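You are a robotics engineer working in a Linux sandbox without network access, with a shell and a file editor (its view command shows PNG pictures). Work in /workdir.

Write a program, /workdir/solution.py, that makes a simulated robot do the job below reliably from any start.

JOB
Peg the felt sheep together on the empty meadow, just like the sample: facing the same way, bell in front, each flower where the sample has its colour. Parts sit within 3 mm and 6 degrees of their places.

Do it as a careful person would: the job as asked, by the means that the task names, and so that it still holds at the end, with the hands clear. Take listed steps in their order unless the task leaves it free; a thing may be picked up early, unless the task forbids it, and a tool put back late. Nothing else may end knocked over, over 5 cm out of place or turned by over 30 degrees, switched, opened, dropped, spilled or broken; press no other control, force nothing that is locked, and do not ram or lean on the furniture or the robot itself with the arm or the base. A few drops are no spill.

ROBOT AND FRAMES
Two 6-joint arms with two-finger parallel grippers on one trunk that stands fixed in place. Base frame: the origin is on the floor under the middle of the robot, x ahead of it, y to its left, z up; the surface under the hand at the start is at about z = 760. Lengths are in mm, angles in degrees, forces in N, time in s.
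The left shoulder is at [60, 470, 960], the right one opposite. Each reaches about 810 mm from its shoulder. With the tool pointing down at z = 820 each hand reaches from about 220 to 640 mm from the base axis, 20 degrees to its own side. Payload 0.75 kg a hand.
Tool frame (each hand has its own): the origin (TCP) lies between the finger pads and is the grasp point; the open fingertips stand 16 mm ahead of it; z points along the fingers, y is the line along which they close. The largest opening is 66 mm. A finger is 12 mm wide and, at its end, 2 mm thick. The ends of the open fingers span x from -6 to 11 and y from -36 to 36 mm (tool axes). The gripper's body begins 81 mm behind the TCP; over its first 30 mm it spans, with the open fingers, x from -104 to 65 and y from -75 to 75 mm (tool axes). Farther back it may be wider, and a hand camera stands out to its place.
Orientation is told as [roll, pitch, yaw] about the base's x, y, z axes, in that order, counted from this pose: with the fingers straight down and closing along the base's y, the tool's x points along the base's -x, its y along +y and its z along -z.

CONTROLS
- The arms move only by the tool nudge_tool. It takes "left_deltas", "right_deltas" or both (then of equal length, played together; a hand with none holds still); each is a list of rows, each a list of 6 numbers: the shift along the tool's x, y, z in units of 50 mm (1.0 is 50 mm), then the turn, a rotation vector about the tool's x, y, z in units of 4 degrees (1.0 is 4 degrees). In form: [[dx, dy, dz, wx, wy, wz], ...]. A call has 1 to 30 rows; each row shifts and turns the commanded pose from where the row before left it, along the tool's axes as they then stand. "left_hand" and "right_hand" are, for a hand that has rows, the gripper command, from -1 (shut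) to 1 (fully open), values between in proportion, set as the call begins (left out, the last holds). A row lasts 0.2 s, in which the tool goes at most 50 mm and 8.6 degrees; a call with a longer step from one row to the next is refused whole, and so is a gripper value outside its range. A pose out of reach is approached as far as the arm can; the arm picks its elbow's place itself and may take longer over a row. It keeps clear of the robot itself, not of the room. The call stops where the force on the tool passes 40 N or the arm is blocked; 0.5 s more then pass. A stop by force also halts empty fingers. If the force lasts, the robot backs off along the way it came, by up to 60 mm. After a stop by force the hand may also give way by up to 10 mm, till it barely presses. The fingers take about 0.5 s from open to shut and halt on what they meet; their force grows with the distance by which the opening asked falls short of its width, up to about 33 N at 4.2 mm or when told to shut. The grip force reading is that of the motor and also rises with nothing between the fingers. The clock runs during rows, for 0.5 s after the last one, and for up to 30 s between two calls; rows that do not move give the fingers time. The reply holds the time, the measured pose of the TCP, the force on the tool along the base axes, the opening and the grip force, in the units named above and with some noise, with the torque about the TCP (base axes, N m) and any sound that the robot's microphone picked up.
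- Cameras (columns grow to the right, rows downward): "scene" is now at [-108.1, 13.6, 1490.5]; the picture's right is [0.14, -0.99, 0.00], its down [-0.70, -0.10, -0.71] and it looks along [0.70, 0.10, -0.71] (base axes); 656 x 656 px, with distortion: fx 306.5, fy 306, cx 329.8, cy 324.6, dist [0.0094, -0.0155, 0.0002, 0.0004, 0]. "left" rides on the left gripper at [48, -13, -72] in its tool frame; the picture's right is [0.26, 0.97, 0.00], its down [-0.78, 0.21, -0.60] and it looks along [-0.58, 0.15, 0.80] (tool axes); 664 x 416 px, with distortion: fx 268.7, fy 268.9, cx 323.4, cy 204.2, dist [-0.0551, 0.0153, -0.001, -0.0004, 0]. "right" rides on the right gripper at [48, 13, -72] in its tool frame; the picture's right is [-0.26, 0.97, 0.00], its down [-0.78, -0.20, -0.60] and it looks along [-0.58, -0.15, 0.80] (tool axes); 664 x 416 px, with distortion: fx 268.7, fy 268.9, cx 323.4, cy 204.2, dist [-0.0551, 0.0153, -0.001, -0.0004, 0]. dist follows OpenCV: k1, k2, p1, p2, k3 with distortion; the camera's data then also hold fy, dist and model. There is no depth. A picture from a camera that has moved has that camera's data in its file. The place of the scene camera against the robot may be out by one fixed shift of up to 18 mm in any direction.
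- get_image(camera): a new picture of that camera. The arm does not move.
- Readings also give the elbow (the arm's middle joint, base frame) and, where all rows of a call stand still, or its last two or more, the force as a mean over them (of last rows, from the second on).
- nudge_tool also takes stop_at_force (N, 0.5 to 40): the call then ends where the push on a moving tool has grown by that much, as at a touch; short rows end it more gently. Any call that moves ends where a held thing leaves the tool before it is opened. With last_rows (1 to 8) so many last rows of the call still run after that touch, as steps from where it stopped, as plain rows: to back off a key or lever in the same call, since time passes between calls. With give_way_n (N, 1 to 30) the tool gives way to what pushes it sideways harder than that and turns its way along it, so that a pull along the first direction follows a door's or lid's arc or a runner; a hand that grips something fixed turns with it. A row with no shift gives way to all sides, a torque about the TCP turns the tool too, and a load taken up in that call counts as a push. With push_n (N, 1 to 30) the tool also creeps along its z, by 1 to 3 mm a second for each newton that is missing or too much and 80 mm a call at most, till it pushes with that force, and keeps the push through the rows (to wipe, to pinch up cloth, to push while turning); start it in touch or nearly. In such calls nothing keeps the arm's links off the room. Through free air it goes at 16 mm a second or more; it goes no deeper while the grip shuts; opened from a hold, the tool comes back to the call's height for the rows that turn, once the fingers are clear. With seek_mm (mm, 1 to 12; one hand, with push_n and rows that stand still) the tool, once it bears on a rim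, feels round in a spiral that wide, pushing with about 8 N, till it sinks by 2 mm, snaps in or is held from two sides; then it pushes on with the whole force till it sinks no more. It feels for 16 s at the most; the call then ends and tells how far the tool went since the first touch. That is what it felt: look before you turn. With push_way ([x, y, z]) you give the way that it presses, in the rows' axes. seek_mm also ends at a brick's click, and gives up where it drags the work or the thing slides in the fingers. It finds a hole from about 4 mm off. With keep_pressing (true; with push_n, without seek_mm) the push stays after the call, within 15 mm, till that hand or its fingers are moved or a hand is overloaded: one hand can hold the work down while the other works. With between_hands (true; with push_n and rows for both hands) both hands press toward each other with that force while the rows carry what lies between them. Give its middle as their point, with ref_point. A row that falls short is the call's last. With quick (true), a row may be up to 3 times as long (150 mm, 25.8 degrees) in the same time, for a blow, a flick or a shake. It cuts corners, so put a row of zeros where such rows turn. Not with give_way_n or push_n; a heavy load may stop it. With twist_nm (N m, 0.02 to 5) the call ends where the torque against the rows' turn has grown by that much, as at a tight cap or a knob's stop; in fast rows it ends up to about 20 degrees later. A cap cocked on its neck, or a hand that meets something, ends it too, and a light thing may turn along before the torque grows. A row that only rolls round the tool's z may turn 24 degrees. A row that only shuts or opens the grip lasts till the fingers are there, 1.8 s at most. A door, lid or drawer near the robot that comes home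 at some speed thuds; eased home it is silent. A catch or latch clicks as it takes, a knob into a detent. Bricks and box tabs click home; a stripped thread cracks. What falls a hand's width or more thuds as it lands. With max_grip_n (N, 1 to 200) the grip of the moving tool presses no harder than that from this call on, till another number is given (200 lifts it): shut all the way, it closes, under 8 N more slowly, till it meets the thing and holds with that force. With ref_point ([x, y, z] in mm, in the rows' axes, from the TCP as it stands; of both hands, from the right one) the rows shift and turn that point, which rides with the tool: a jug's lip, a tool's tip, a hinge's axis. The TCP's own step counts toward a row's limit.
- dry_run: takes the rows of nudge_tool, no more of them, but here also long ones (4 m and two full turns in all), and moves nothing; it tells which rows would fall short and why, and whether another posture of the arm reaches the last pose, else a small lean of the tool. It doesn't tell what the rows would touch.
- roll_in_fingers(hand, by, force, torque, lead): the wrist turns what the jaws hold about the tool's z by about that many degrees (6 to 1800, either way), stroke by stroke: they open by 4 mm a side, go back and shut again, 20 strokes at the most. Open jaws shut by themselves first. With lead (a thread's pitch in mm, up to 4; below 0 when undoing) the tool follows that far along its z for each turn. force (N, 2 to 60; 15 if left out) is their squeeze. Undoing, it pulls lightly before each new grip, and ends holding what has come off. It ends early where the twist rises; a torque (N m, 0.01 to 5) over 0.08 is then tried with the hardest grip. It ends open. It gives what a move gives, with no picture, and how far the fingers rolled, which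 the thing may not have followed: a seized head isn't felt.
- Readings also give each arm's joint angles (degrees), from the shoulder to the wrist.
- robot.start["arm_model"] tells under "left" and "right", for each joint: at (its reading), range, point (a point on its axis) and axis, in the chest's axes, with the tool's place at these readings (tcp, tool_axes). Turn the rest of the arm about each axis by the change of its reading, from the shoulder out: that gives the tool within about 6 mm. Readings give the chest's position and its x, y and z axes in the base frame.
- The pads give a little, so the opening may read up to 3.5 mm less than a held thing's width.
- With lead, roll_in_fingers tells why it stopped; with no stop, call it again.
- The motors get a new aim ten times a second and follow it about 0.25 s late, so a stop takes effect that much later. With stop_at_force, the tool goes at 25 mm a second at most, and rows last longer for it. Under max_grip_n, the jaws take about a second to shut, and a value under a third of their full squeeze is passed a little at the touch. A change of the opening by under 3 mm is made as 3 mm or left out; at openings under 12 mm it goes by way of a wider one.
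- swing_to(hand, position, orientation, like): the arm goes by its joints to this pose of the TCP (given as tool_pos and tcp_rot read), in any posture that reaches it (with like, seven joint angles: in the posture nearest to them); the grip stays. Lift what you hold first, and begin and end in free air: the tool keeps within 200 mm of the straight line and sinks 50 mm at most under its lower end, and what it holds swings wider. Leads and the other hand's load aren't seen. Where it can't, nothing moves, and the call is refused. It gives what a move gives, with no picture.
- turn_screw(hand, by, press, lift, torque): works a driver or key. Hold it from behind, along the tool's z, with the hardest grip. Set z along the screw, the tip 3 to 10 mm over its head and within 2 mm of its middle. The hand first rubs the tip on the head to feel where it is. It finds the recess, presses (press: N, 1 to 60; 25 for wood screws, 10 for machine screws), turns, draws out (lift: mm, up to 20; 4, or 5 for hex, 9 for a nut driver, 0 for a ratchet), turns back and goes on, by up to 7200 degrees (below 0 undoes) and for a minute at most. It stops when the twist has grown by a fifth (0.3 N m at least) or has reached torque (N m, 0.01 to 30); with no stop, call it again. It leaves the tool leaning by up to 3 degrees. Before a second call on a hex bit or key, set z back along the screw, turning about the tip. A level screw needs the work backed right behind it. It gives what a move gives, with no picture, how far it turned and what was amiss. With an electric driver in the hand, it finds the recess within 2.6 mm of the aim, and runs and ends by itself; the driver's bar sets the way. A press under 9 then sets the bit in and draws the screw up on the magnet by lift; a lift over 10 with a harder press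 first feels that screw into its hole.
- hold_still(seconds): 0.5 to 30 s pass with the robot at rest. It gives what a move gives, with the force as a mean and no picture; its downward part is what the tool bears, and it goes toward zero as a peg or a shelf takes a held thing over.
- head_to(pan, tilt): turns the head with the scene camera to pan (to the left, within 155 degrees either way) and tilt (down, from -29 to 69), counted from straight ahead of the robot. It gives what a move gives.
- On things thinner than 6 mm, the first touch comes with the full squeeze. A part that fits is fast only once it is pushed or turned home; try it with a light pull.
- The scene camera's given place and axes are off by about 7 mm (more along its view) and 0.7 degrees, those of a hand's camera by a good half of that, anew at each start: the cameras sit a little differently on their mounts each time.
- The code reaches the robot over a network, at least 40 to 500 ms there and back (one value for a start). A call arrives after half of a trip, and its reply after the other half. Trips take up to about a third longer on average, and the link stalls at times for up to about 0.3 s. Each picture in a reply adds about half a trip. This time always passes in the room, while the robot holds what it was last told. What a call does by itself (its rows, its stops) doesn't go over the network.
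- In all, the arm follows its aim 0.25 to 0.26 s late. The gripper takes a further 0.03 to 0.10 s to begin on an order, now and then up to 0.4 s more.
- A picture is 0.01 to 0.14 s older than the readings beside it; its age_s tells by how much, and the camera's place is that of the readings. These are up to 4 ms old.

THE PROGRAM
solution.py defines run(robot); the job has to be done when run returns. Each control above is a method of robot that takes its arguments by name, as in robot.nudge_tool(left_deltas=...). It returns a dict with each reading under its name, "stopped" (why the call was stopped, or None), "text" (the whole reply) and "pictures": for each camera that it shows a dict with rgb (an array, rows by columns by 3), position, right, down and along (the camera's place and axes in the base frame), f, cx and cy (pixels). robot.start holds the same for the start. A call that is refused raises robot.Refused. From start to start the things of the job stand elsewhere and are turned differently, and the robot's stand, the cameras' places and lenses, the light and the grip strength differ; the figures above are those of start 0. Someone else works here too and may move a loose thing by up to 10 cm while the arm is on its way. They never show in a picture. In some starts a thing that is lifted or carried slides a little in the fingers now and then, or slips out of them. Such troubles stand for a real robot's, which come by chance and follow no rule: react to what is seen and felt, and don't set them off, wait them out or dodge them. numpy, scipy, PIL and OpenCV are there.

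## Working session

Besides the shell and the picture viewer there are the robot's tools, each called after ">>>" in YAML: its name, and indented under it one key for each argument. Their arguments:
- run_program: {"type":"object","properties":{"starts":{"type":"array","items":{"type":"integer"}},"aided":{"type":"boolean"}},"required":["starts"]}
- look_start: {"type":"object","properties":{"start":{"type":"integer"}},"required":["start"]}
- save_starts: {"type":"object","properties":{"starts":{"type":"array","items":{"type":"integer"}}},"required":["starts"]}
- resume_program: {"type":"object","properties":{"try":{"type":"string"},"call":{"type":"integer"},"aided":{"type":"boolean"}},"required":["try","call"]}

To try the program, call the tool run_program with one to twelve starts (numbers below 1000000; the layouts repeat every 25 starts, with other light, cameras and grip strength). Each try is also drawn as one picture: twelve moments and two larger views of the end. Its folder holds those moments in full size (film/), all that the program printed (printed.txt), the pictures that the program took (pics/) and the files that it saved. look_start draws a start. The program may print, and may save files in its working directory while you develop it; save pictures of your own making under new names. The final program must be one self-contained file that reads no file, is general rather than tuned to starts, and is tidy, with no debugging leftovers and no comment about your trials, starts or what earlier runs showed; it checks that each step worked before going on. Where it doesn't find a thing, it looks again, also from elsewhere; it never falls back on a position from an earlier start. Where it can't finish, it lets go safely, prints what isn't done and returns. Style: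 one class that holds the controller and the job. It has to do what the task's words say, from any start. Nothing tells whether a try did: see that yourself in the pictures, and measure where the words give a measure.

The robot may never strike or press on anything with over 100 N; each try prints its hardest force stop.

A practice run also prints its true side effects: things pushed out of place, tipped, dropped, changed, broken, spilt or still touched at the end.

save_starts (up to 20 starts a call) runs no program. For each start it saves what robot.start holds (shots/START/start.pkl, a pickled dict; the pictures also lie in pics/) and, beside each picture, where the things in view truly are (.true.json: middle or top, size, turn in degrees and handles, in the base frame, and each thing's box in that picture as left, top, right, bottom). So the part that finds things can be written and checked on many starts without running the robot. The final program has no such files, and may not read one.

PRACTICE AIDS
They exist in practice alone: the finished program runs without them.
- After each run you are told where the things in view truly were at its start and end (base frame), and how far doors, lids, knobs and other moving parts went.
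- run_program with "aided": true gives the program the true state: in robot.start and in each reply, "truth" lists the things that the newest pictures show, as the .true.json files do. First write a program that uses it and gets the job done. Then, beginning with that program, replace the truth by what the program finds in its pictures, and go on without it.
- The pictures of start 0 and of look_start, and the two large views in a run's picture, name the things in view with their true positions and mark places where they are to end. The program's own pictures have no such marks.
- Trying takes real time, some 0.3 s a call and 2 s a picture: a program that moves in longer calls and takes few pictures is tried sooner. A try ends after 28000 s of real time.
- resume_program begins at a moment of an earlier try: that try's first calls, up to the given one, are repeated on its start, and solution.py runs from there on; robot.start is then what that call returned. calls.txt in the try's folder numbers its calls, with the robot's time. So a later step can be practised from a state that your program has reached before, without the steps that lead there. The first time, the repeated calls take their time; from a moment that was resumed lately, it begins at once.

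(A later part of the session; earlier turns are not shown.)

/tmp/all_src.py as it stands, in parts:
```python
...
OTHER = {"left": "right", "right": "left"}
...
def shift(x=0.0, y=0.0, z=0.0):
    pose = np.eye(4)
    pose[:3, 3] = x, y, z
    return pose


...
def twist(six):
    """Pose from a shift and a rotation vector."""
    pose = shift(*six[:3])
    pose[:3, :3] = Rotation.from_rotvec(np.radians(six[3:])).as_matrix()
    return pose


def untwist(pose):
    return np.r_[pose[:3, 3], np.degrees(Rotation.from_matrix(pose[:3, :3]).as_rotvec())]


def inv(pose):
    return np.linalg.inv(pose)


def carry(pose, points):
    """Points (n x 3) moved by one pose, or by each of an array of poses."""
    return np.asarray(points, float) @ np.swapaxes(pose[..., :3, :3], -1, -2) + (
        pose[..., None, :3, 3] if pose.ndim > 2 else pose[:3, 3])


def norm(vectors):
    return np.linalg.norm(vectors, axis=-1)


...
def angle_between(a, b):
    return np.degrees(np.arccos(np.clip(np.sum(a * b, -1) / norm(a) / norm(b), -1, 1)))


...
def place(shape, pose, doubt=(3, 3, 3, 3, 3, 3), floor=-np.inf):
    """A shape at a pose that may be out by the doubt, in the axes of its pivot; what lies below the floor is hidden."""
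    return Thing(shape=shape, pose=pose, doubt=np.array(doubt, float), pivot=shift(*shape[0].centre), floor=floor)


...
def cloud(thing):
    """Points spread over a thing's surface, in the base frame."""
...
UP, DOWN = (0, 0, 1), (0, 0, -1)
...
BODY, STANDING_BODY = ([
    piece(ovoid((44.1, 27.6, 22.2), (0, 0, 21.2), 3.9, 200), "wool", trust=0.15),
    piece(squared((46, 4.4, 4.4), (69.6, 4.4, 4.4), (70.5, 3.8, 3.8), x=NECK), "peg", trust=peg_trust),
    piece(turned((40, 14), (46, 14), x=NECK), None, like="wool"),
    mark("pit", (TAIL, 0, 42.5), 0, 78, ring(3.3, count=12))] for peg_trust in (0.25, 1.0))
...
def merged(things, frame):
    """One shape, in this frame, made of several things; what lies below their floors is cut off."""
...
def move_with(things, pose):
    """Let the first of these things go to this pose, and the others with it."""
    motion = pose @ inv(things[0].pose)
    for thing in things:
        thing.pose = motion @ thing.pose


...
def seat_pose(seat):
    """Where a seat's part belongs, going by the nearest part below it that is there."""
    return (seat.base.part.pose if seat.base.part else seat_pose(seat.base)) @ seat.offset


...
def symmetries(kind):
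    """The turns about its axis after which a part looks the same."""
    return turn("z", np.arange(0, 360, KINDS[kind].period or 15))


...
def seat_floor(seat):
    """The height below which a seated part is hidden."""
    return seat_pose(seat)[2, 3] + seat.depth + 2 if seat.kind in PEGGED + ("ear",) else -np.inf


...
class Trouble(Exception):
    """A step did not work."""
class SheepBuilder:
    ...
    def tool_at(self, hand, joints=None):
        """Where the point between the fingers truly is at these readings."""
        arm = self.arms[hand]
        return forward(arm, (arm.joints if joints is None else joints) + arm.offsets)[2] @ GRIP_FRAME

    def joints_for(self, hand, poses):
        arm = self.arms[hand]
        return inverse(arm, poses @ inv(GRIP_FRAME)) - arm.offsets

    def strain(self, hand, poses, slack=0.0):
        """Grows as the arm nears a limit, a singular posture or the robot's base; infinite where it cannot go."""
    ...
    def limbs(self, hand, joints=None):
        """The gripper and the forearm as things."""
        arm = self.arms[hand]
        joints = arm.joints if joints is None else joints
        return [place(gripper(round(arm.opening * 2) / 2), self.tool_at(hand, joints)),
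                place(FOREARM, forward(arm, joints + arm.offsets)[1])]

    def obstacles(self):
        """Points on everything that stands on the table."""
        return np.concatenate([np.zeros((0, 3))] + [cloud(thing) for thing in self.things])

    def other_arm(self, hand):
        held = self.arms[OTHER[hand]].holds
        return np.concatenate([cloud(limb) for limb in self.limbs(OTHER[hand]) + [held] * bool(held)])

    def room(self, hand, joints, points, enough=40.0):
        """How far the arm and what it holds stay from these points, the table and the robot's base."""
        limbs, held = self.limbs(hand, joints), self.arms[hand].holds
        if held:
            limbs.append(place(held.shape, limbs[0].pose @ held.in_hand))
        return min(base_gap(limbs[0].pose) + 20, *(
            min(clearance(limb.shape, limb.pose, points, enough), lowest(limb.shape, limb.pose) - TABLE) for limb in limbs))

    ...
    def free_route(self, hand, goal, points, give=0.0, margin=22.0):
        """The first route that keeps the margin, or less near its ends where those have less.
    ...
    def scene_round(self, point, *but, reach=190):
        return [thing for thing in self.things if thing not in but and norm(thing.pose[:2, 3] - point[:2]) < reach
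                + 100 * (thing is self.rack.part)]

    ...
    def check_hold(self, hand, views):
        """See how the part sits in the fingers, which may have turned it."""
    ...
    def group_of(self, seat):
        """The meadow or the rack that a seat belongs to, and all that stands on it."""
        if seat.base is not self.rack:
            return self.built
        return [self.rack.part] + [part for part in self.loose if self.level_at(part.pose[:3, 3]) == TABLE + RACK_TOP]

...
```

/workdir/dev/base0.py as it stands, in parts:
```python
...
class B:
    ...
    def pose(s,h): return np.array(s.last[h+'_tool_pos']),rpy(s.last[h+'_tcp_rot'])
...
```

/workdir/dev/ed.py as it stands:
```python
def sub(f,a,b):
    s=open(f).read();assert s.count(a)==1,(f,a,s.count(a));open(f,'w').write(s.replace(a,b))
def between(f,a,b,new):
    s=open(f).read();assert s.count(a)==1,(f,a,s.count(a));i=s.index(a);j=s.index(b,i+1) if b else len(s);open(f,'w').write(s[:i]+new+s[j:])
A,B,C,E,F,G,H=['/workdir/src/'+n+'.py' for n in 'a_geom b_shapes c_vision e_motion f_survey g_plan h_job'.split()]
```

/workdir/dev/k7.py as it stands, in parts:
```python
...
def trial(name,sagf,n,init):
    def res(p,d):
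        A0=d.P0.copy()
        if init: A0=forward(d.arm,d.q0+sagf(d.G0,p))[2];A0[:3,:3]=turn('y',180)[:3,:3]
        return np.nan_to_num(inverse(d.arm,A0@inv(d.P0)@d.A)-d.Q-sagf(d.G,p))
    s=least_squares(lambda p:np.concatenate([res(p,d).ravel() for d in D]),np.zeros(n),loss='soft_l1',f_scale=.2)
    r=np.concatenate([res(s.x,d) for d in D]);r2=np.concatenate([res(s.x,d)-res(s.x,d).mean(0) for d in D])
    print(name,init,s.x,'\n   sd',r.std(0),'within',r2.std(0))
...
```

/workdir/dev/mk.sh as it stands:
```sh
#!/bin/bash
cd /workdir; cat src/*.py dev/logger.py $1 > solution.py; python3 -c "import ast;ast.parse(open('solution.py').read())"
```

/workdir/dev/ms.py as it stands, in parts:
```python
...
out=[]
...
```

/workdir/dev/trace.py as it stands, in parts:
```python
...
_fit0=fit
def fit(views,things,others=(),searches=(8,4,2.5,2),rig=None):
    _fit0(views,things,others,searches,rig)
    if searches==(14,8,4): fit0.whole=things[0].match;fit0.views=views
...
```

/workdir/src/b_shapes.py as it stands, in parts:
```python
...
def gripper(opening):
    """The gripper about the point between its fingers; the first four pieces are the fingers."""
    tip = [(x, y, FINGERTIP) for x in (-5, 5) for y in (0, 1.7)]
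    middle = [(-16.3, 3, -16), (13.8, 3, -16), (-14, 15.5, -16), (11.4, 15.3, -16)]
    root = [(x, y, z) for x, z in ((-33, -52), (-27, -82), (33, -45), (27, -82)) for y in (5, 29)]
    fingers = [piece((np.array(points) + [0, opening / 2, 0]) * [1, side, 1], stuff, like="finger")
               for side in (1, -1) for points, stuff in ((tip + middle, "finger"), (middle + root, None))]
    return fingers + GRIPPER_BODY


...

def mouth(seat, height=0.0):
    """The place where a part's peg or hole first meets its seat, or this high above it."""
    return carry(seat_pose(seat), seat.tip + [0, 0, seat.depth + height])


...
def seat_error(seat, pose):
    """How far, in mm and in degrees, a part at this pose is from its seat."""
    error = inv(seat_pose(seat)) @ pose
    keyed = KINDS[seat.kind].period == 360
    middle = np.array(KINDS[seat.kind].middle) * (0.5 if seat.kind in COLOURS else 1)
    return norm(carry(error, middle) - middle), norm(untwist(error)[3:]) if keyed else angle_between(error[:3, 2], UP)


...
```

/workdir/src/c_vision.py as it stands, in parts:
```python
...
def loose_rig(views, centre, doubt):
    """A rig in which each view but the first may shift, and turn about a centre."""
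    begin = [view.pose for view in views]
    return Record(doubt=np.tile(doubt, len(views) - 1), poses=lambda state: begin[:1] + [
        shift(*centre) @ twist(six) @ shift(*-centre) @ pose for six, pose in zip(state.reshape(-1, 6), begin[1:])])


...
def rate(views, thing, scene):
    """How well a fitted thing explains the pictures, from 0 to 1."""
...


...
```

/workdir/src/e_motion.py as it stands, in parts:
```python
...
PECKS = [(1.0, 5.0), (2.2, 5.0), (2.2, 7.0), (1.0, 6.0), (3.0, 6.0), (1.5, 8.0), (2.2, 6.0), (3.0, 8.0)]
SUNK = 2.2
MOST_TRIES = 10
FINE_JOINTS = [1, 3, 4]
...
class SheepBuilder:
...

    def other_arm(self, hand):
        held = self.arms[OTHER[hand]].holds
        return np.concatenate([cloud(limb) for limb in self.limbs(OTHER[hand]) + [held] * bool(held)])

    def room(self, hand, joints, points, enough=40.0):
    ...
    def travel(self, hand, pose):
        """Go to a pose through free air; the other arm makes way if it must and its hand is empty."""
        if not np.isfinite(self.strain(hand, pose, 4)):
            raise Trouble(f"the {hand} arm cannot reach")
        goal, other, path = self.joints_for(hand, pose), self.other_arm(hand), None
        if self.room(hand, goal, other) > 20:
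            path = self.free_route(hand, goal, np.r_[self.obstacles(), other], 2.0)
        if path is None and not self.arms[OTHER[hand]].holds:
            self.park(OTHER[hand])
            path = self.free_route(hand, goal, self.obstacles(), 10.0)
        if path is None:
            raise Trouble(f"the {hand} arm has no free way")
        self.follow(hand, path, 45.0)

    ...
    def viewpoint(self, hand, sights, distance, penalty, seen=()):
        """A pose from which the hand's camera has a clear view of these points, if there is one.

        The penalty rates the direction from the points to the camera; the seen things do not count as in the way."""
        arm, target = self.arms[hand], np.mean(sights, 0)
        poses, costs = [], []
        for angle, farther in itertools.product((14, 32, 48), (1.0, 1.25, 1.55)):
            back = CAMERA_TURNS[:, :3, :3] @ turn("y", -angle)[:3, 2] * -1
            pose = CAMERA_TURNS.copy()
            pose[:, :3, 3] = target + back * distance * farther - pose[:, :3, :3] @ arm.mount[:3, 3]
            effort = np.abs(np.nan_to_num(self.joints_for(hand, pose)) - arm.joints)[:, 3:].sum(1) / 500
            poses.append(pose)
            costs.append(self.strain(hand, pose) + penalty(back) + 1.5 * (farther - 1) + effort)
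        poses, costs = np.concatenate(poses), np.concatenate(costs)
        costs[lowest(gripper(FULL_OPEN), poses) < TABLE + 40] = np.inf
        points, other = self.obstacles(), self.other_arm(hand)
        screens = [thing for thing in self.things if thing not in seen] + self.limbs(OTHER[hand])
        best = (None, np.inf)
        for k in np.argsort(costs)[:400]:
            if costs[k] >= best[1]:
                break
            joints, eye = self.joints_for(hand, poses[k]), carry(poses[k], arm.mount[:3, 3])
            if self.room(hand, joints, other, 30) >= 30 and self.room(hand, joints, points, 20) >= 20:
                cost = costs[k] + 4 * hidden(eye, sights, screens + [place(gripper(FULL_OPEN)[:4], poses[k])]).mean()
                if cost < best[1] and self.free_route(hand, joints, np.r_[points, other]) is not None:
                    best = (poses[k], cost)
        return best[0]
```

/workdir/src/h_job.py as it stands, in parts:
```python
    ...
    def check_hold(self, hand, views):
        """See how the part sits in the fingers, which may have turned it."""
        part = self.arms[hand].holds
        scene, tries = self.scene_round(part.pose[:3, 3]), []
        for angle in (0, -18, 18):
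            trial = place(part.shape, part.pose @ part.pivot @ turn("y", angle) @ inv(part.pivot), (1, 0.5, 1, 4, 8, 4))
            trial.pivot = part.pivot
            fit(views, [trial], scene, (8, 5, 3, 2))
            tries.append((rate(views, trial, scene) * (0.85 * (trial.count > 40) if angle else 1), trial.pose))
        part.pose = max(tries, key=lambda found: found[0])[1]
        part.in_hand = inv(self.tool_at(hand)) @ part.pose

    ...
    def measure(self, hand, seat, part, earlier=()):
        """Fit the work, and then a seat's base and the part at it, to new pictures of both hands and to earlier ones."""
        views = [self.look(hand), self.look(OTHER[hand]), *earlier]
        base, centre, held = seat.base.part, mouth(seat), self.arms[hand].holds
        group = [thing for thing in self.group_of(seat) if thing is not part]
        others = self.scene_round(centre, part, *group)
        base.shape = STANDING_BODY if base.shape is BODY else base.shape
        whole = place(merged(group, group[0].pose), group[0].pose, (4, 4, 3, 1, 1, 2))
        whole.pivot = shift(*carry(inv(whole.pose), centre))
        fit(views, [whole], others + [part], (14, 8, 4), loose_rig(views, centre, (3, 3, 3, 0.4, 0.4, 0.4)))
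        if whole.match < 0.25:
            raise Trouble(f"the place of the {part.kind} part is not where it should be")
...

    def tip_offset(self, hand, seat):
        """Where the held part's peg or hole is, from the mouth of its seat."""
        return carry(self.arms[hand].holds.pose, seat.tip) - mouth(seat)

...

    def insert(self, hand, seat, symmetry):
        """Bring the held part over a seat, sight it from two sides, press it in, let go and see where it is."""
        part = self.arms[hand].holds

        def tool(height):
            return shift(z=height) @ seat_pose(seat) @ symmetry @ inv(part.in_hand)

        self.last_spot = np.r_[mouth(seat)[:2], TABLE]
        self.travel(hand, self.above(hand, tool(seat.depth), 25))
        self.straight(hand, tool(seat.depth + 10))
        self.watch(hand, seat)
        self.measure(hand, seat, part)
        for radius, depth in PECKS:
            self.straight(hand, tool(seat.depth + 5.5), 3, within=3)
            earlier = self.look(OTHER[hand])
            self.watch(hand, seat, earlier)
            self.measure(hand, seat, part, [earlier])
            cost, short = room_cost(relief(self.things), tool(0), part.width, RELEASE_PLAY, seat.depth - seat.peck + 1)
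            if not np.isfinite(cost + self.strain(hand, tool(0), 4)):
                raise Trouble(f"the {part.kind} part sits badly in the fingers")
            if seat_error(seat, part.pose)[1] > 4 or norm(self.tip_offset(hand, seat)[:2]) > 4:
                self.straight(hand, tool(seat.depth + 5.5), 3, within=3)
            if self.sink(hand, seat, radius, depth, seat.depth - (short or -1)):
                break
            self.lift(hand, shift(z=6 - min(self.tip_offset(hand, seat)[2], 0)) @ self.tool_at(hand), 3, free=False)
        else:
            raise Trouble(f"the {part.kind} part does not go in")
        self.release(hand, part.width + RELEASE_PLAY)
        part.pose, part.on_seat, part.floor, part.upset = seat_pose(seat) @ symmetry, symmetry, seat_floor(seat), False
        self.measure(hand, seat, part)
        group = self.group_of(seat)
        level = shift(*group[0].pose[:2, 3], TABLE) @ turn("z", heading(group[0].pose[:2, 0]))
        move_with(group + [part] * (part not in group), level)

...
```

```bash
cd /workdir; cat src/f_survey.py; cat dev/trace.py; cat dev/logger.py; cat dev/n1.py
```

```text
    # ------------------------------------------------------------ taking stock

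    def stance(self, hand, target, swing, lean, spin, distance, back):
        """A pose high above the work from which the hand's camera takes in the target and what is round it."""
        arm, side = self.arms[hand], 1 if hand == "left" else -1
        outward = heading(target - arm.shoulder)
        pose = pointing(outward + swing * side, lean, spin * side)
        pose[:3, 3] = target - [back, 0, 0] - pose[:3, :3] @ (turn("y", -22)[:3, 2] * distance + arm.mount[:3, 3])
        pose[2, 3] += max(0, SURVEY_HEIGHT - lowest(gripper(FULL_OPEN), pose))
        poses = np.array([shift(*turn("z", outward)[:3, 0] * -step) @ pose for step in range(0, 400, 10)])
        return poses[np.argmin(np.maximum(self.strain(hand, poses), 0.9))]

    def overview(self, target, stances):
        views = []
        for hand in HANDS:
            self.park(OTHER[hand])
            for stance in stances:
                with contextlib.suppress(Trouble):
                    self.travel(hand, self.stance(hand, target, *stance))
                    views.append(self.look(hand))
        return views

    def rough_meadows(self):
        """Rough poses of what may be the empty meadow, as the head sees it from one way after another."""
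        for pan, tilt in ((0, 45), (25, 50), (-25, 50), (0, 30)):
            for hand in HANDS:
                self.park(hand)
            self.robot.head_to(pan=pan, tilt=tilt)
            picture = self.robot.get_image(camera="scene")["pictures"]["scene"]
            for patch in green_patches(make_view(picture, given_camera(picture)))[:1]:
                yield patch.pose

    def find_mount(self, hand, views):
        """Where the hand's camera sits, from the fingers in its pictures."""
        rig = Record(doubt=np.array([6, 6, 6, 0.4, 0.4, 0.4]), poses=lambda state: len(views) * [
            shift(*state[:3]) @ CAMERA_MOUNT[hand] @ twist(np.r_[0, 0, 0, state[3:]])])
        for view in views:
            view.pose, view.fingers = CAMERA_MOUNT[hand], []
        fit(views, [place(views[0].own, np.eye(4), [1e-3] * 6)], searches=(40, 25, 12, 6, 3, 2), rig=rig)
        self.arms[hand].mount = views[0].pose

    def calibrate(self, views, things, searches, others=()):
        """Fit these things together with the errors of the joint readings."""
        begin = np.concatenate([self.arms[hand].offsets for hand in HANDS])

        def poses(state):
            for hand, offsets in zip(HANDS, (begin + state).reshape(2, 6)):
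                self.arms[hand].offsets = offsets
            return [self.aimed(view).pose for view in views]

        fit(views, things, others, searches, Record(doubt=np.tile(OFFSET_DOUBT, 2), poses=poses))

    def calibrate_on_meadow(self, views, rough):
        """Calibrate cameras and arms; the meadow's rim is fitted first, then its holes either way round."""
        for hand, arm in self.arms.items():
            arm.offsets = np.zeros(6)
            self.find_mount(hand, [view for view in views if view.hand == hand])
        rim = place(MEADOW[:2], rough, (30, 30, 0.01, 0.01, 0.01, 15))
        self.calibrate(views, [rim], (45, 30, 18, 10, 5))
        tries = [place(MEADOW, rim.pose @ turn("z", angle), LEVEL_DOUBT) for angle in (0, 180)]
        for meadow in tries:
            fit(views, [meadow], searches=(5, 3))
        self.ground.part = max(tries, key=lambda thing: thing.match)
        self.calibrate(views, [self.ground.part], (4, 2.5))
        return self.ground.part.match > 0.7

    def read_sample(self, views):
        """Learn from the sample which colour goes where and which way the sheep faces."""
        spots = [spots_of(views, colour, TABLE + 43, 10)[:3] for colour in COLOURS]
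        fits = [(*align(FLOWER_HOLES, [seen[k] for k in order]), [COLOURS[k] for k in order])
                for seen in itertools.product(*spots) for order in itertools.permutations(range(4))]
        pose, errors, colours = min(fits, key=lambda found: found[1].max(), default=(None, np.array([np.inf]), None))
        if errors.max() > 4:
            return False
        ground = Thing(part=place(MEADOW, pose))
        ways = [sum(sheep_seats(ground, colours, facing), []) for facing in (0, 180)]
        heads = np.array([[carry(seat_pose(seat), KINDS["head"].middle) for seat in seats if seat.kind == "head"]
                          for seats in ways])
        facing = int(np.argmax(vote(views, "black", heads)))
        things = [ground.part] + [stand_in(seat) for seat in ways[facing]]
        points = carry(inv(pose), np.concatenate([cloud(thing)[::5] for thing in things]))
        self.fixtures = [place([piece(points[ConvexHull(points).vertices], None, like="sample")], pose)]
        self.stages = sheep_seats(self.ground, colours, 180 * facing)
        self.seats = sum(self.stages, [])
        return True

    def begin(self):
        """Find the meadow, calibrate the arms on it and read the sample."""
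        for rough in self.rough_meadows():
            views = self.overview(carry(rough, [0, 0, MEADOW_TOP]), STANCES)
            if self.calibrate_on_meadow(views, rough):
                break
        else:
            raise Trouble("the empty meadow is not in sight")
        for offset in ((130, -130, 0), (130, 130, 0), None):
            if self.read_sample(views):
                return views
            if offset:
                views += self.overview(self.ground.part.pose[:3, 3] + offset, STANCES[1:4])
        raise Trouble("the sample is not in sight")

    @property
    def built(self):
        return [seat.part for seat in [self.ground] + self.seats if seat.part]

    @property
    def things(self):
        return self.built + self.loose + self.fixtures + [self.rack.part] * bool(self.rack.part)

    def without(self, part):
        return [thing for thing in self.things if thing is not part]

    def scene_round(self, point, *but, reach=190):
        return [thing for thing in self.things if thing not in but and norm(thing.pose[:2, 3] - point[:2]) < reach
                + 100 * (thing is self.rack.part)]

    def level_at(self, spot):
        """The height of the table, the rack or the meadow at a spot."""
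        for support, top in ((self.rack.part, RACK_TOP), (self.ground.part, MEADOW_TOP)):
            if support and clearance(support.shape, support.pose, [[spot[0], spot[1], TABLE + 7]]) < 0:
                return TABLE + top
        return TABLE

    def refind_meadow(self, views):
        old = self.ground.part.pose
        shape = merged(self.built, old)
        found = recognise(best_views(views, carry(old, [0, 0, 20]), []), shape, [old], [], doubt=LEVEL_DOUBT, reach=15)
        if found.rating < SURE:
            for spot in [spot for spot in spots_of(views, "grass", TABLE + MEADOW_TOP, 55)[:3]
                         if norm(spot - self.fixtures[0].pose[:3, 3]) > 90]:
                poses = [shift(*spot[:2], TABLE) @ turn("z", yaw) for yaw in range(0, 360, 15)]
                found = max(found, recognise(best_views(views, spot, []), shape, poses, [], doubt=LEVEL_DOUBT, reach=35),
                            key=lambda thing: thing.rating)
        if found.rating > LIKELY:
            move_with(self.built, found.pose)

    def check_seats(self, views):
        """See which of the seats that were worked on hold their part; one that sits badly counts as loose.

        A part that was once seen to sit well keeps its seat unless it is clearly seen to have left it.
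        Gives the seats whose part cannot be made out."""
        unseen = []
        for seat in sorted(self.seats, key=lambda seat: bool(seat.part)):
            covered = any(other.part and seat.kind in RESTS_ON.get(other.kind, ()) for other in self.seats)
            if seat.tries and seat.base.part and not covered:
                old, seat.part = seat.part, None
                poses = [old.pose] if old else list(seat_pose(seat) @ symmetries(seat.kind)[:4])
                poses += [shift(z=z) @ pose for z in (5, 10) for pose in poses]
                part = self.recognise_part(views, seat.kind, poses, seat_floor(seat), (3, 3, 3, 4, 4, 4), 4)
                if part.rating < (SURE if old else LIKELY):
                    seat.part = old
                    unseen += [seat] * bool(old and part.rating < LIKELY)
                elif sits_well(seat, part.pose, 1.6 if old or seat.tries > 3 else 1.2):
                    seat.part = old or part
                else:
                    self.loose.append(part)
        return unseen

    def recognise_part(self, views, kind, poses, floor=-np.inf, doubt=USUAL_DOUBT, reach=8):
        """A part fitted from the likeliest of these poses; if it seems to rest on a level, it is laid exactly on it."""
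        middle = carry(poses[0], KINDS[kind].middle)
        scene = self.scene_round(middle)
        part = recognise(best_views(views, middle, scene), SHAPES[kind], poses, scene, floor, doubt, reach)
        if part.rating:
            middle = carry(part.pose, KINDS[kind].middle)
            gap = lowest(part.shape, part.pose) - self.level_at(middle)
            if abs(gap) < 5 and not np.isfinite(floor):
                part.pose = shift(z=-gap) @ part.pose
            part.kind, part.upset = kind, bool(part.pose[2, 2] < 0.7)
            part.rating *= self.unclaimed(middle) * self.credit(middle)
        return part

    def find_again(self, view, part):
        """See anew how a loose part lies, for it may lie in another way than was thought; forget it if it is not there."""
        info = KINDS[part.kind]
        middle = carry(part.pose, info.middle)
        self.loose.remove(part)
        best = self.recognise_part([view], part.kind, [part.pose], reach=14)
        if best.rating < CERTAIN or best.match < CLEAR_MATCH:
            tries = [self.recognise_part([view], part.kind, resting(part.kind, [tilt], middle, self.level_at(middle)),
                                         doubt=FALLEN_DOUBT, reach=14) for tilt in info.usual + info.fallen + info.tipping]
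            other = max(tries, key=lambda found: found.rating)
            best = other if other.rating > 1.1 * best.rating else best
        if best.rating < LIKELY:
            raise Trouble(f"the {part.kind} part is not where it should be")
        part.pose, part.upset, part.rating = best.pose, best.upset, best.rating
        self.loose.append(part)

    def inspect(self, part):
        """Look at a loose part from near by."""
        middle = carry(part.pose, KINDS[part.kind].middle)
        for hand in sorted(HANDS, key=lambda hand: norm(self.arms[hand].shoulder - middle)):
            self.park(OTHER[hand])
            pose = self.viewpoint(hand, middle + ring(14, z=3, count=6), 140, lambda back: 4 * np.abs(back[:, 2] - 0.8), [part])
            if pose is not None:
                self.travel(hand, pose)
                return self.find_again(self.look(hand), part)

    def unclaimed(self, point):
        return all(clearance(thing.shape, thing.pose, [point]) > 2 for thing in self.things)

    def credit(self, points):
        """How far a likeness at these points is believed: less far from the meadow, and where the fingers met nothing."""
        far = ramp(norm(points[..., :2] - self.ground.part.pose[:2, 3]), 340, 440)
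        return 1 - 0.2 * far - 0.2 * np.any([norm(points - miss) < 20 for miss in self.misses], 0)

    def wanted(self, kind):
        return (sum(seat.kind == kind and not seat.part for seat in self.seats)
                - sum(part.kind == kind for part in self.loose))

    def candidates(self, views, kind, level, height, count):
        """The clearest unclaimed spots at which a part of a kind may rest on a level, with its middle so much higher."""
        info = KINDS[kind]
        for stuff in info.stuffs:
            spots = (spot for spot in spots_of(views, stuff, level + height, info.radius, self.credit)
                     if self.unclaimed(spot) and any(level in (self.level_at(point), TABLE + RACK_FLOOR)
                                                     for point in spot + ring(12, count=4)))
            yield from itertools.islice(spots, count)

    def find_loose(self, views, kind, fallen, count, enough):
        """Add up to so many parts of a kind that rest in the usual way, or in any way and on anything."""
        info, found, full = KINDS[kind], [], len(self.loose) + count
        racked = kind in RACKED and not fallen
        tilts, doubt = (info.usual + info.fallen + info.tipping, FALLEN_DOUBT) if fallen else (info.usual, USUAL_DOUBT)
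        heights = np.unique([round(carry(resting(kind, [tilt], np.zeros(2), 0, 360)[0], info.middle)[2] / 8) * 8
                             for tilt in tilts])
        for level, height in itertools.product((TABLE, TABLE + RACK_TOP, TABLE + MEADOW_TOP) if fallen else
                                               (TABLE + RACK_FLOOR * racked,), heights):
            for spot in self.candidates(views, kind, level, height, count + 3):
                poses = [pose for pose in resting(kind, tilts, spot, level)
                         if abs(carry(pose, info.middle)[2] - spot[2]) < 6]
                part = self.recognise_part(views, kind, poses, TABLE + RACK_TOP + 2 if racked else -np.inf,
                                           doubt, info.radius)
                (self.loose if part.rating > (CERTAIN if fallen else SURE) else found).append(part)
                if len(self.loose) == full:
                    return True
        for part in sorted(found, key=lambda part: -part.rating):
            if len(self.loose) < full and part.rating > enough and self.unclaimed(carry(part.pose, info.middle)):
                self.loose.append(part)
        return len(self.loose) == full

    def find_rack(self):
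        """The rack, from the legs and flowers that stand in it."""
        racked = [part for part in self.loose if part.kind in RACKED and np.isfinite(part.floor)]
        holes = [np.array(RACK_WIDE_HOLES if part.kind == "leg" else RACK_FLOWER_HOLES) for part in racked]
        spots = np.array([part.pose[:3, 3] for part in racked])
        best = []
        for i, j in itertools.combinations(range(len(racked)), 2):
            for pair in itertools.product(holes[i], holes[j]):
                local = carry(inv(align(pair, spots[[i, j]])[0]), spots)[:, :2]
                matches = [(hole, spot) for mine, at, spot in zip(holes, local, spots) for hole in mine if norm(hole - at) < 3]
                best = max(best, matches, key=len)
        if len(best) > 4 or (len(best) > 2 and not self.rack.part):
            self.rack.part = place(RACK, align(*zip(*best))[0])

    def find_sign(self, views):
        for spot in [spot for spot in spots_of(views, "wool", TABLE + 14, 22) if self.unclaimed(spot)][:3]:
            poses = [shift(*spot[:2], TABLE) @ turn("z", yaw) for yaw in range(0, 180, 15)]
            sign = recognise(best_views(views, spot, self.things), SIGN, poses, self.things, reach=30)
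            if sign.rating > LIKELY:
                self.fixtures[1:] = [sign]
                return

    def take_stock(self, views):
        """Find where everything is now, looking again from elsewhere while a part is missing."""
        middle = self.ground.part.pose[:3, 3]
        targets = [self.last_spot, middle + [-170, 0, 0], middle + [0, 200, 0], middle + [0, -200, 0]]
        known, self.loose = self.loose, []
        self.refind_meadow(views)
        unseen = self.check_seats(views)
        for old in known:
            part = self.recognise_part(views, old.kind, [old.pose], old.floor, reach=5)
            if part.rating > SURE and self.wanted(old.kind) > 0:
                self.loose.append(part)
        while True:
            for fallen, kind in itertools.product((False, True), KINDS):
                if self.wanted(kind) > 0:
                    lenient = len(targets) < 4 if fallen else kind in RACKED
                    self.find_loose(views, kind, fallen, self.wanted(kind), LIKELY if lenient else SURE)
                if kind == "leg":
                    self.find_rack()
            if not targets or not any(self.wanted(kind) > 0 for kind in KINDS):
                break
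            views = views + self.overview(targets.pop(0), STANCES[1:4])
        for seat in unseen:
            if self.find_loose(views, seat.kind, True, 1, CERTAIN):
                seat.part = None
        if len(self.fixtures) < 2:
            self.find_sign(views)
        for part in list(self.loose):
            if not np.isfinite(part.floor) and (part.upset or part.rating < (SURE if part.kind in PEGGED else CERTAIN)):
                with contextlib.suppress(Trouble):
                    self.inspect(part)
        self.table += [thing.pose[:2, 3] for thing in self.things]
import time,traceback
NOTES=open('notes.txt','w')
def say(*a): print(*a,file=NOTES,flush=True)
def lean(P): return angle_between(P[:3,2],np.array(DOWN))
def hook(name,after=None,before=None):
    old=getattr(SheepBuilder,name)
    def new(b,*a,**k):
        if before: before(b,*a)
        r=old(b,*a,**k)
        if after: after(b,r,*a)
        return r
    setattr(SheepBuilder,name,new)
def _look(b,v,hand): v.index=sum(t.startswith('pic') for t,_ in b.robot.log)-1;b.lastview=v
hook('look',_look)
def T_(b): return f"[t{b.robot.last['t']:.0f} c{len(b.robot.log)}]"
def keep(b):
    r=b.robot;b.robot=None;lv=b.__dict__.pop('lastview',None);s=dumps(b);b.robot=r;b.lastview=lv
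    r.states.append((len(r.log),s))
def _adv(b,seat): keep(b);b.robot.save();say(T_(b),'SEAT',seat.kind,b.seats.index(seat),'try',seat.tries)
hook('advance',before=_adv)
hook('pick',before=lambda b,w:say(T_(b),' pick',w.part.kind,w.hand,f'lean {lean(w.pose):.0f}/{lean(w.part.pose@w.pose):.0f} w {w.width:.1f} cost {w.cost:.1f}','rest' if w.detours else '',w.part.pose[:3,3].round()),after=lambda b,r,w:r or say('  moved'))
_rec=recognise
def recognise(views,shape,poses,scene,*a,**k):
    r=_rec(views,shape,poses,scene,*a,**k);recognise.last=r;return r
_spot=SheepBuilder.spot
def spot(b,view,part,*a):
    p=part.pose
    r=_spot(b,view,part,*a)
    f=recognise.last
    if f.rating: say(f'  spot r {f.rating:.2f} m {f.match:.2f} n {f.count}',difference(f.pose,p).round(1));snap(b.robot,'spot '+part.kind,[view],[f],b.scene_round(p[:3,3],part),(p@part.pivot)[:3,3])
    return r
SheepBuilder.spot=spot
def _fa0(b,view,part): b.fa=part.pose
def _fa(b,r,view,part): say(f'  again {part.kind} r {part.rating:.2f} upset {part.upset} tilt {angle_between(part.pose[:3,2],np.array(UP)):.0f}',difference(part.pose,b.fa).round(1),'true',truth_of(b,part.kind));snap(b.robot,'again '+part.kind,[view],[part],b.scene_round(part.pose[:3,3],part),(part.pose@part.pivot)[:3,3])
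hook('find_again',_fa,_fa0)
hook('inspect',before=lambda b,p:say(T_(b),' INSPECT',p.kind,round(p.rating,2),p.upset,p.pose[:3,3].round()))
def _grip(b,r,hand,opening):
    if opening==0: say(T_(b),'  grip',b.arms[hand].opening,b.robot.last[hand+'_grip_force'],'F',b.robot.last[hand+'_force'],'q',b.arms[hand].joints.round())
    elif abs(b.arms[hand].opening-min(opening,66))>2: say('  open',opening,b.arms[hand].opening)
hook('grip',_grip)
def _hold0(b,hand,views): b.h0=b.arms[hand].holds.in_hand
def _hold(b,r,hand,views):
    if len(views)>1: return
    p=b.arms[hand].holds;say('  hold',untwist(inv(p.pivot)@inv(b.h0)@p.in_hand@p.pivot).round(1),b.arms[hand].opening);snap(b.robot,'hold '+p.kind,[b.lastview],[p],[],(p.pose@p.pivot)[:3,3])
hook('check_hold',_hold,_hold0)
hook('held_way',lambda b,w,*a:say(f'  onward {w.cost:.1f}',hasattr(w,'land') and (untwist(w.rest.pose).round(),bool(w.rest.seat))))
def _meas0(b,hand,seat,part,*a): b.m0=(seat_pose(seat),getattr(part,'in_hand',None));b.cur=(seat,part)
def truth_of(b,kind): return [(t['centre'],t['yaw'],t['tilt']) for t in (b.robot.truth or []) if kind in t['name']]
def _meas(b,r,hand,seat,part,*a):
    views=fit0.views
    held=b.arms[hand].holds;rel=untwist(inv(seat_pose(seat)@shift(*seat.tip)@shift(z=seat.depth*bool(held)))@part.pose@shift(*seat.tip))
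    say(T_(b),f'  meas w {fit0.whole:.2f} m {part.match:.2f} n {part.count} seat',difference(seat_pose(seat),b.m0[0]).round(1),*(['hand',untwist(inv(part.pivot)@inv(b.m0[1])@part.in_hand@part.pivot).round(1)] if held else []),'rel',rel.round(1),*([f'apart {angle_between(*[v.pose[:3,3]-mouth(seat) for v in views[1:]]):.0f}'] if len(views)>2 else []))
    snap(b.robot,('meas ' if held else 'left ')+part.kind,views,[seat.base.part,part]+[t for t in b.group_of(seat) if t is not seat.base.part and t is not part],[],mouth(seat,8))
hook('measure',_meas,_meas0)
def _edge(b,r,hand,point,targets,*a):
    say('   edge',(carry(b.tool_at(hand),point)-targets[-1]).round(1),'dz',round(targets[-1][2]-targets[0][2],1),'F',b.robot.last[hand+'_force'])
hook('edge',_edge)
hook('press',lambda b,r,hand,seat,*a:say('   PRESS',seat.kind,np.round(a,1),b.tip_offset(hand,seat).round(1),'F',b.robot.last[hand+'_force'],'sag',b.arms[hand].sag.round(1)))
hook('insert',lambda b,r,hand,seat,sym:say('  DONE',seat.kind,np.round(seat_error(seat,b.cur[1].pose),1),f'm {b.cur[1].match:.2f}'))
hook('viewpoint',lambda b,r,*a:r is None and say('  NOVIEW'))
hook('sink',lambda b,r,h,s,*a:say('   SINK',np.round(a,1),b.tip_offset(h,s).round(1),r))
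def _d0(b,*a): b.t0=time.time()
hook('detours',lambda b,r,*a:say(f'  detours {len(r.rests)} best {r.values.min(initial=99):.1f} in {time.time()-b.t0:.0f}s'),_d0)
_fit0=fit
def fit(views,things,others=(),searches=(8,4,2.5,2),rig=None):
    _fit0(views,things,others,searches,rig)
    if searches==(14,8,4): fit0.whole=things[0].match;fit0.views=views
fit0=Record(whole=0,views=[])
hook('let_go',before=lambda b:say(T_(b),'LETGO',{h:(a.opening,bool(a.holds)) for h,a in b.arms.items()}))
def _stock(b,views,*a):
    say(T_(b),'STOCK',''.join('#' if s.part else '.' for s in b.seats),[(p.kind,round(getattr(p,'rating',0),2)) for p in b.loose if getattr(p,'rating',0)<.5],'missing',[k for k in KINDS if b.wanted(k)>0]);b.robot.save()
hook('take_stock',_stock)
_ti=Trouble.__init__
def _tinit(s,*a): _ti(s,*a);say('TROUBLE',*a,'@',' '.join(f.name for f in traceback.extract_stack()[-14:-1] if f.name not in ('new','run','work','build','attempt')))
Trouble.__init__=_tinit
class Quit(BaseException): pass
LIMIT=3
def _att(b,*a):
    if sum(s.tries for s in b.seats)-sum(bool(s.part) for s in b.seats)>LIMIT+4: raise Quit
hook('attempt',before=_att)
_run=run;_print=print
def run(robot):
    global print
    R=Logged(robot);t0=time.time()
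    print=lambda *a,**k:_print(*a,**k) if k else _print(*a,file=NOTES,flush=True)
    try: _run(R)
    except Quit: say('QUIT')
    except Exception: say(traceback.format_exc())
    finally: say('END',R.last['t'],time.time()-t0);R.save()


import pickle
np.set_printoptions(precision=2,suppress=True,linewidth=180)
def plain(t): return dict(pose=t.pose.copy(),floor=t.floor,shape=t.shape,kind=getattr(t,'kind',''))
def snap(R,tag,views,things,others,point): R.extra.append((tag,[dict(pose=v.pose.copy(),fingers=[plain(f) for f in v.fingers],index=v.index) for v in views],[plain(t) for t in things],[plain(t) for t in others],np.array(point)))
class Logged:
    def __init__(s,robot): s.r=robot; s.start=robot.start; s.Refused=robot.Refused; s.log=[]; s.tag=''; s.last=robot.start; s.extra=[]; s.states=[]; s.truth=robot.start.get('truth')
    def __getattr__(s,name):
        def call(**kw):
            r=getattr(s.r,name)(**kw)
            if r.get('truth'): s.truth=r['truth']
            if name=='get_image': s.log.append(('pic '+s.tag,dict(r,pictures={h:{k:v for k,v in p.items() if k!='rgb'} for h,p in r['pictures'].items()})))
            else:
                s.last=r; s.log.append((name,dict(r,args=kw)))
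                if r.get('stopped'): print('   STOPPED',len(s.log),r['stopped'])
            return r
        return call
    def save(s): pickle.dump(s.log,open('log.pkl','wb')); pickle.dump(s.extra,open('extra.pkl','wb')); pickle.dump(s.states,open('states.pkl','wb'))
CAL5={'left':([-0.52,0,0.31,2.16,0.58,0.39],[-10.99,0.04,4.29,0.34,0.32,-0.08],[48.5,-13,-72.2,-31.2,-24,72.4]),
      'right':([-1.81,-0.08,0.4,3.2,2.85,0.94],[-3.38,5.59,-8.75,-0.09,-0.24,0.1],[48.5,12.8,-72.8,-25.7,-33.4,100.8])}
def cal5(b):
    for h,(q,m,n) in CAL5.items(): b.arms[h].offsets=np.array(q); b.arms[h].mount=shift(*m[:3])@twist(n)@twist([0,0,0]+m[3:])
import io
class Pick(pickle.Pickler):
    def persistent_id(s,o): return o.__name__ if o is Thing or o is SheepBuilder else None
class Unpick(pickle.Unpickler):
    def persistent_load(s,name): return globals()[name]
def dumps(o): f=io.BytesIO();Pick(f).dump(o);return f.getvalue()
def loads(s): return Unpick(io.BytesIO(s)).load()
import sys,re,glob
for f in sorted(glob.glob(f'/workdir/runs/{sys.argv[1]}*/notes.txt')):
    out=[];rub=0
    for l in open(f):
        if 'SEAT' in l: m=re.match(r'\[t(\d+) c(\d+)\] SEAT (\w+)',l);out.append(f'\n  c{m[2]} {m[3]}' if out and ('!' in out[-1] or 'STOCK' in out[-1]) else f'| c{m[2]} {m[3]}')
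        elif ' pick ' in l: m=re.search(r'pick (\w+) (\w+) lean (\S+) w \S+ cost (\S+) (rest)?',l);out.append(f'{m[2][0].upper()}{m[3]}'+(f'~{m[1]}' if m[5] else ''))
        elif 'SINK' in l: out.append('r')
        elif 'INSPECT' in l: out.append('I:'+l.split('INSPECT')[1].split()[0])
        elif 'DONE' in l: out.append(re.sub(r'\s+',' ',l[l.index('['):l.index(']')+1]))
        elif 'TROUBLE' in l: out.append('!'+l[8:].strip()[:70])
        elif 'moved' in l: out.append('MOVED')
        elif 'STOCK' in l: out.append(l[l.index('STOCK'):].strip().replace("'",''))
        elif 'END' in l or 'QUIT' in l or 'Error' in l or 'finished' in l or 'not done' in l: out.append(l.strip()[:150])
    print(f.split('/')[-2],' '.join(out).replace('r r','rr').replace('r r','rr'))
```

```bash
cd /workdir; cp -r src /tmp/src_026; cat > /tmp/e1.py <<'EOF'
exec(open('dev/ed.py').read())
# 1 measure
sub(B,'''def mouth(seat, height=0.0):''','''def settled(seat, pose):
    """The pose right in a seat that is nearest to this one."""
    poses = seat_pose(seat) @ symmetries(seat.kind)
    return poses[np.argmax(np.sum(poses[:, :3, :3] * pose[:3, :3], (1, 2)))]


def mouth(seat, height=0.0):''')
between(H,'''        base, centre, held = seat.base.part, mouth(seat), self.arms[hand].holds''','''    def tip_offset''','''        for filled in [other for other in self.seats if other.part]:
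            filled.part.pose = settled(filled, filled.part.pose)
        base, held = seat.base.part, self.arms[hand].holds
        group = [thing for thing in self.group_of(seat) if thing is not part]
        others = self.scene_round(mouth(seat), part, *group)
        base.shape = STANDING_BODY if base.shape is BODY else base.shape
        whole = place(merged(group, group[0].pose), group[0].pose, (4, 4, 3, 1, 1, 2))
        whole.pivot = shift(*carry(inv(whole.pose), mouth(seat)))
        fit(views, [whole], others + [part], (14, 8, 4), loose_rig(views, mouth(seat), (3, 3, 3, 0.4, 0.4, 0.4)))
        if whole.match < 0.25:
            raise Trouble(f"the place of the {part.kind} part is not where it should be")
        move_with(group, whole.pose)
        if base is group[0]:
            base, rest = whole, []
            whole.doubt = np.array([1.5, 1.5, 1.5, 0.5, 0.5, 1])
        else:
            rest = [place(merged([thing for thing in group if thing is not base], whole.pose), whole.pose, [1e-3] * 6)]
            base.doubt, base.pivot = np.array([2, 2, 1, 0.5, 0.5, 2.5]), shift(*carry(inv(base.pose), mouth(seat)))
        if held:
            self.check_hold(hand, views)
        else:
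            part.pose = settled(seat, part.pose)
        part.doubt = np.array([1.5, 0.7, 1.5, 3, 6, 3] if held else [1.5, 1.5, 3, 4, 4, 4])
        fit(views, [base, part] + rest, others, (12,) * (part.kind == "body") + (8, 5, 3, 2),
            loose_rig(views, mouth(seat), (1.5, 1.5, 1.5, 0.3, 0.3, 0.3)), mouth(seat))
        move_with(group, whole.pose)
        if part.match < 0.3:
            raise Trouble(f"the {part.kind} part is not seen where it should be")
        if held:
            part.in_hand = inv(self.tool_at(hand)) @ part.pose

''')
sub(H,'''part.pose, part.on_seat, part.floor, part.upset = seat_pose(seat) @ symmetry, symmetry, seat_floor(seat), False''','''part.pose, part.floor, part.upset = seat_pose(seat) @ symmetry, seat_floor(seat), False''')
# 2 check_hold
sub(H,'''            tries.append((rate(views, trial, scene) * (0.85 * (trial.count > 40) if angle else 1), trial.pose))''','''            belief = 0.85 * (trial.count > 40 and trial.match > 0.6) if angle else 1
            tries.append((belief * rate(views, trial, scene), trial.pose))''')
# 3 seat_error
sub(B,'''    """How far, in mm and in degrees, a part at this pose is from its seat."""''','''    """How far, in mm and in degrees, a part at this pose is from its seat; its height tells most."""''')
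sub(B,'''    return norm(carry(error, middle) - middle), norm(untwist(error)[3:]) if keyed else angle_between(error[:3, 2], UP)''','''    return (norm((carry(error, middle) - middle) * [0.55, 0.55, 1]),
            norm(untwist(error)[3:]) if keyed else angle_between(error[:3, 2], UP))''')
# 4 insert
sub(H,'''    def insert(self, hand, seat, symmetry):
        """Bring the held part over a seat, sight it from two sides, press it in, let go and see where it is."""
        part = self.arms[hand].holds

        def tool(height):
            return shift(z=height) @ seat_pose(seat) @ symmetry @ inv(part.in_hand)

''','''    def seating(self, hand, seat, symmetry):
        """The tool's pose with the held part in its seat; a little askew if the arm cannot reach it otherwise."""
        part, tip = self.arms[hand].holds, shift(*seat.tip)
        tools = seat_pose(seat) @ tip @ SLANTS @ inv(tip) @ symmetry @ inv(part.in_hand)
        reached = np.isfinite(self.strain(hand, tools, 3) + self.strain(hand, shift(z=seat.depth + 10) @ tools, 3))
        if not reached.any():
            raise Trouble(f"the {part.kind} part sits badly in the fingers")
        return tools[np.argmax(reached)]

    def insert(self, hand, seat, symmetry):
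        """Bring the held part over a seat, sight it from two sides, press it in, let go and see where it is."""
        part = self.arms[hand].holds

        def tool(height):
            return shift(z=height) @ self.seating(hand, seat, symmetry)

''')
sub(H,'''            if not np.isfinite(cost + self.strain(hand, tool(0), 4)):''','''            if not np.isfinite(cost):''')
sub(E,'''SUNK = 2.2
''','''SLANTS = np.array([twist((0, 0, 0, *angles)) for angles in sorted(itertools.product(range(-4, 5, 2), repeat=3), key=norm)])
SUNK = 2.2
''')
# 5 arm-arm
sub(E,'''    def other_arm(self, hand):
        held = self.arms[OTHER[hand]].holds
        return np.concatenate([cloud(limb) for limb in self.limbs(OTHER[hand]) + [held] * bool(held)])
''','''    def other_arm(self, hand, rises=(0,)):
        """Points on the other arm and on what it holds, as if it stood higher by each of these rises."""
        held = self.arms[OTHER[hand]].holds
        points = np.concatenate([cloud(limb) for limb in self.limbs(OTHER[hand]) + [held] * bool(held)])
        return np.concatenate([points + [0, 0, rise] for rise in rises])
''')
sub(E,'''        """Go to a pose through free air; the other arm makes way if it must and its hand is empty."""''','''        """Go to a pose through free air; the other arm, if its hand is empty, makes way for that and for work below it."""''')
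sub(E,'''        goal, other, path = self.joints_for(hand, pose), self.other_arm(hand), None
        if self.room(hand, goal, other) > 20:
            path = self.free_route(hand, goal, np.r_[self.obstacles(), other], 2.0)
        if path is None and not self.arms[OTHER[hand]].holds:''','''        goal, busy, path = self.joints_for(hand, pose), self.arms[OTHER[hand]].holds, None
        if busy or self.room(hand, goal, self.other_arm(hand, (0, 30, 60))) > 35:
            path = self.free_route(hand, goal, np.r_[self.obstacles(), self.other_arm(hand)], 2.0)
        if path is None and not busy:''')
sub(E,'''        points, other = self.obstacles(), self.other_arm(hand)
        screens''','''        points, other, swept = self.obstacles(), self.other_arm(hand), self.other_arm(hand, (-25, 0, 25))
        screens''')
sub(E,'''if self.room(hand, joints, other, 30) >= 30 and''','''if self.room(hand, joints, swept, 30) >= 30 and''')
# 6 root
sub(B,'''((-33, -52), (-27, -82), (33, -45), (27, -82)) for y in (5, 29)]''','''((-33, -52), (-27, -82), (25, -50), (27, -82)) for y in (9, 31)]''')
sub('/workdir/dev/trace.py','''def fit(views,things,others=(),searches=(8,4,2.5,2),rig=None):
    _fit0(views,things,others,searches,rig)''','''def fit(views,things,others=(),searches=(8,4,2.5,2),rig=None,focus=None):
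    _fit0(views,things,others,searches,rig,focus)''')
sub('/workdir/dev/n1.py','''        elif ' pick ' in l:''','''        elif 'TROUBLE' in l: out.append('!'+l[8:].strip()[:70])
        elif ' pick ' in l:''')
EOF
python3 /tmp/e1.py; bash dev/mk.sh dev/trace.py; cat dev/ms.sh; cat dev/ms2.py; ls dev; ls runs | tail -14
```

```text
#!/bin/bash
cd /workdir
python3 dev/ms.py $1_a $2 $3 026_start{2,5,6,9,11,12} 023_start{2,4,5,6,9,11} & python3 dev/ms.py $1_b $2 $3 026_start{15,18,19,20,21,23} 023_start{12,14,18,20,21,22}; wait
python3 dev/ms2.py $1
import sys,pickle,glob,numpy as np
np.set_printoptions(precision=2,suppress=True,linewidth=180)
for tag in sys.argv[1:]:
    R=sum((pickle.load(open(f,'rb')) for f in glob.glob(f'/tmp/ms_{tag}_?.pkl')),[]);print('==',tag,len(R))
    for key in sorted({(r['kind'] if r['kind'] not in('yellow','pink','blue','orange') else 'flower',r['bk']) for r in R}):
        Q=[r for r in R if (r['kind'] if r['kind'] not in('yellow','pink','blue','orange') else 'flower',r['bk'])==key]
        for H in ([r for r in Q if r['n']==3],[r for r in Q if r['n']==2 and r['held'] and r['off'][2]>2.5]):
          e=np.array([r['err'] for r in H]);lat=np.hypot(e[:,0],e[:,1])
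          S=[r for r in Q if r['held'] and r['n']==2 and r['off'][2]<-4];so=np.array([np.hypot(*r['off'][:2]) for r in S]+[0])
          D=[r for r in Q if not r['held']];se=np.array([r['serr'] for r in D]+[(0,0)])
          print(f'{key[0]:6s} {key[1]:6s} n{len(H):3d} mean',e.mean(0),'sd',e.std(0),'lat50/90/max',np.percentile(lat,[50,90,100]),'btilt %.1f'%np.mean([abs(r['btilt'][0]-r['btilt'][1]) for r in H]),'tilt %.1f'%np.mean([abs(r['tilt'][0]-r['tilt'][1]) for r in H]),'sunk',np.percentile(so,[50,90,100]),'left',se.max(0), 'yaw %.1f'%np.std([r['dyaw'] for r in H]) if key[0] in('body','collar','head','ear') else '')
aa.py
aa2.py
b1.py
b2.py
b3.py
base0.py
crop.py
dry.py
e1.py
e10.py
e11.py
e12.py
e2.py
e3.py
e4.py
e5.py
e6.py
e7.py
e8.py
e9.py
ed.py
f1.py
f2.pkl
f2.py
f3.py
f3_body.pkl
f3_collar.pkl
f3_ear.pkl
f3_flower.pkl
f3_head.pkl
f3_leg.pkl
f3_tuft.pkl
f4.py
f5.py
f6.py
fg.py
fg2.py
fr.py
fr2.py
fr3.py
fr4.py
fr5.py
fr6.py
g1.py
g2.py
g3.py
j1.py
j2.py
j3.py
k1.py
k2.py
k3.py
k4.py
k5.py
k6.py
k7.py
kin.py
lib.py
lib_head.txt
logger.py
mk.sh
mont.py
ms.py
ms.sh
ms2.py
mv.py
n1.py
p1.py
p2.py
p3.py
p4.py
pf.py
pl.py
plot.py
pnp.pkl
q1.py
q2.py
q3.py
r1.py
r2.py
r3.py
r4.py
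r5.py
r6.py
r7.py
r8.py
rep.py
res.py
rp1.py
rp2.py
rp3.py
rp4.py
s1.py
sl.py
sl2.py
st1.py
st2.py
st3.py
st4.py
st5.py
st6.py
t1.py
t10.py
t11.py
t2.py
t3.py
t4.py
t5.py
t6.py
t7.py
t8.py
t9.py
tr.py
tr2.py
trace.py
v1.py
v2.py
vis0.py
x1.py
x2.py
025_start4
025_start5
026_start11
026_start12
026_start15
026_start18
026_start19
026_start2
026_start20
026_start21
026_start23
026_start5
026_start6
026_start9
```

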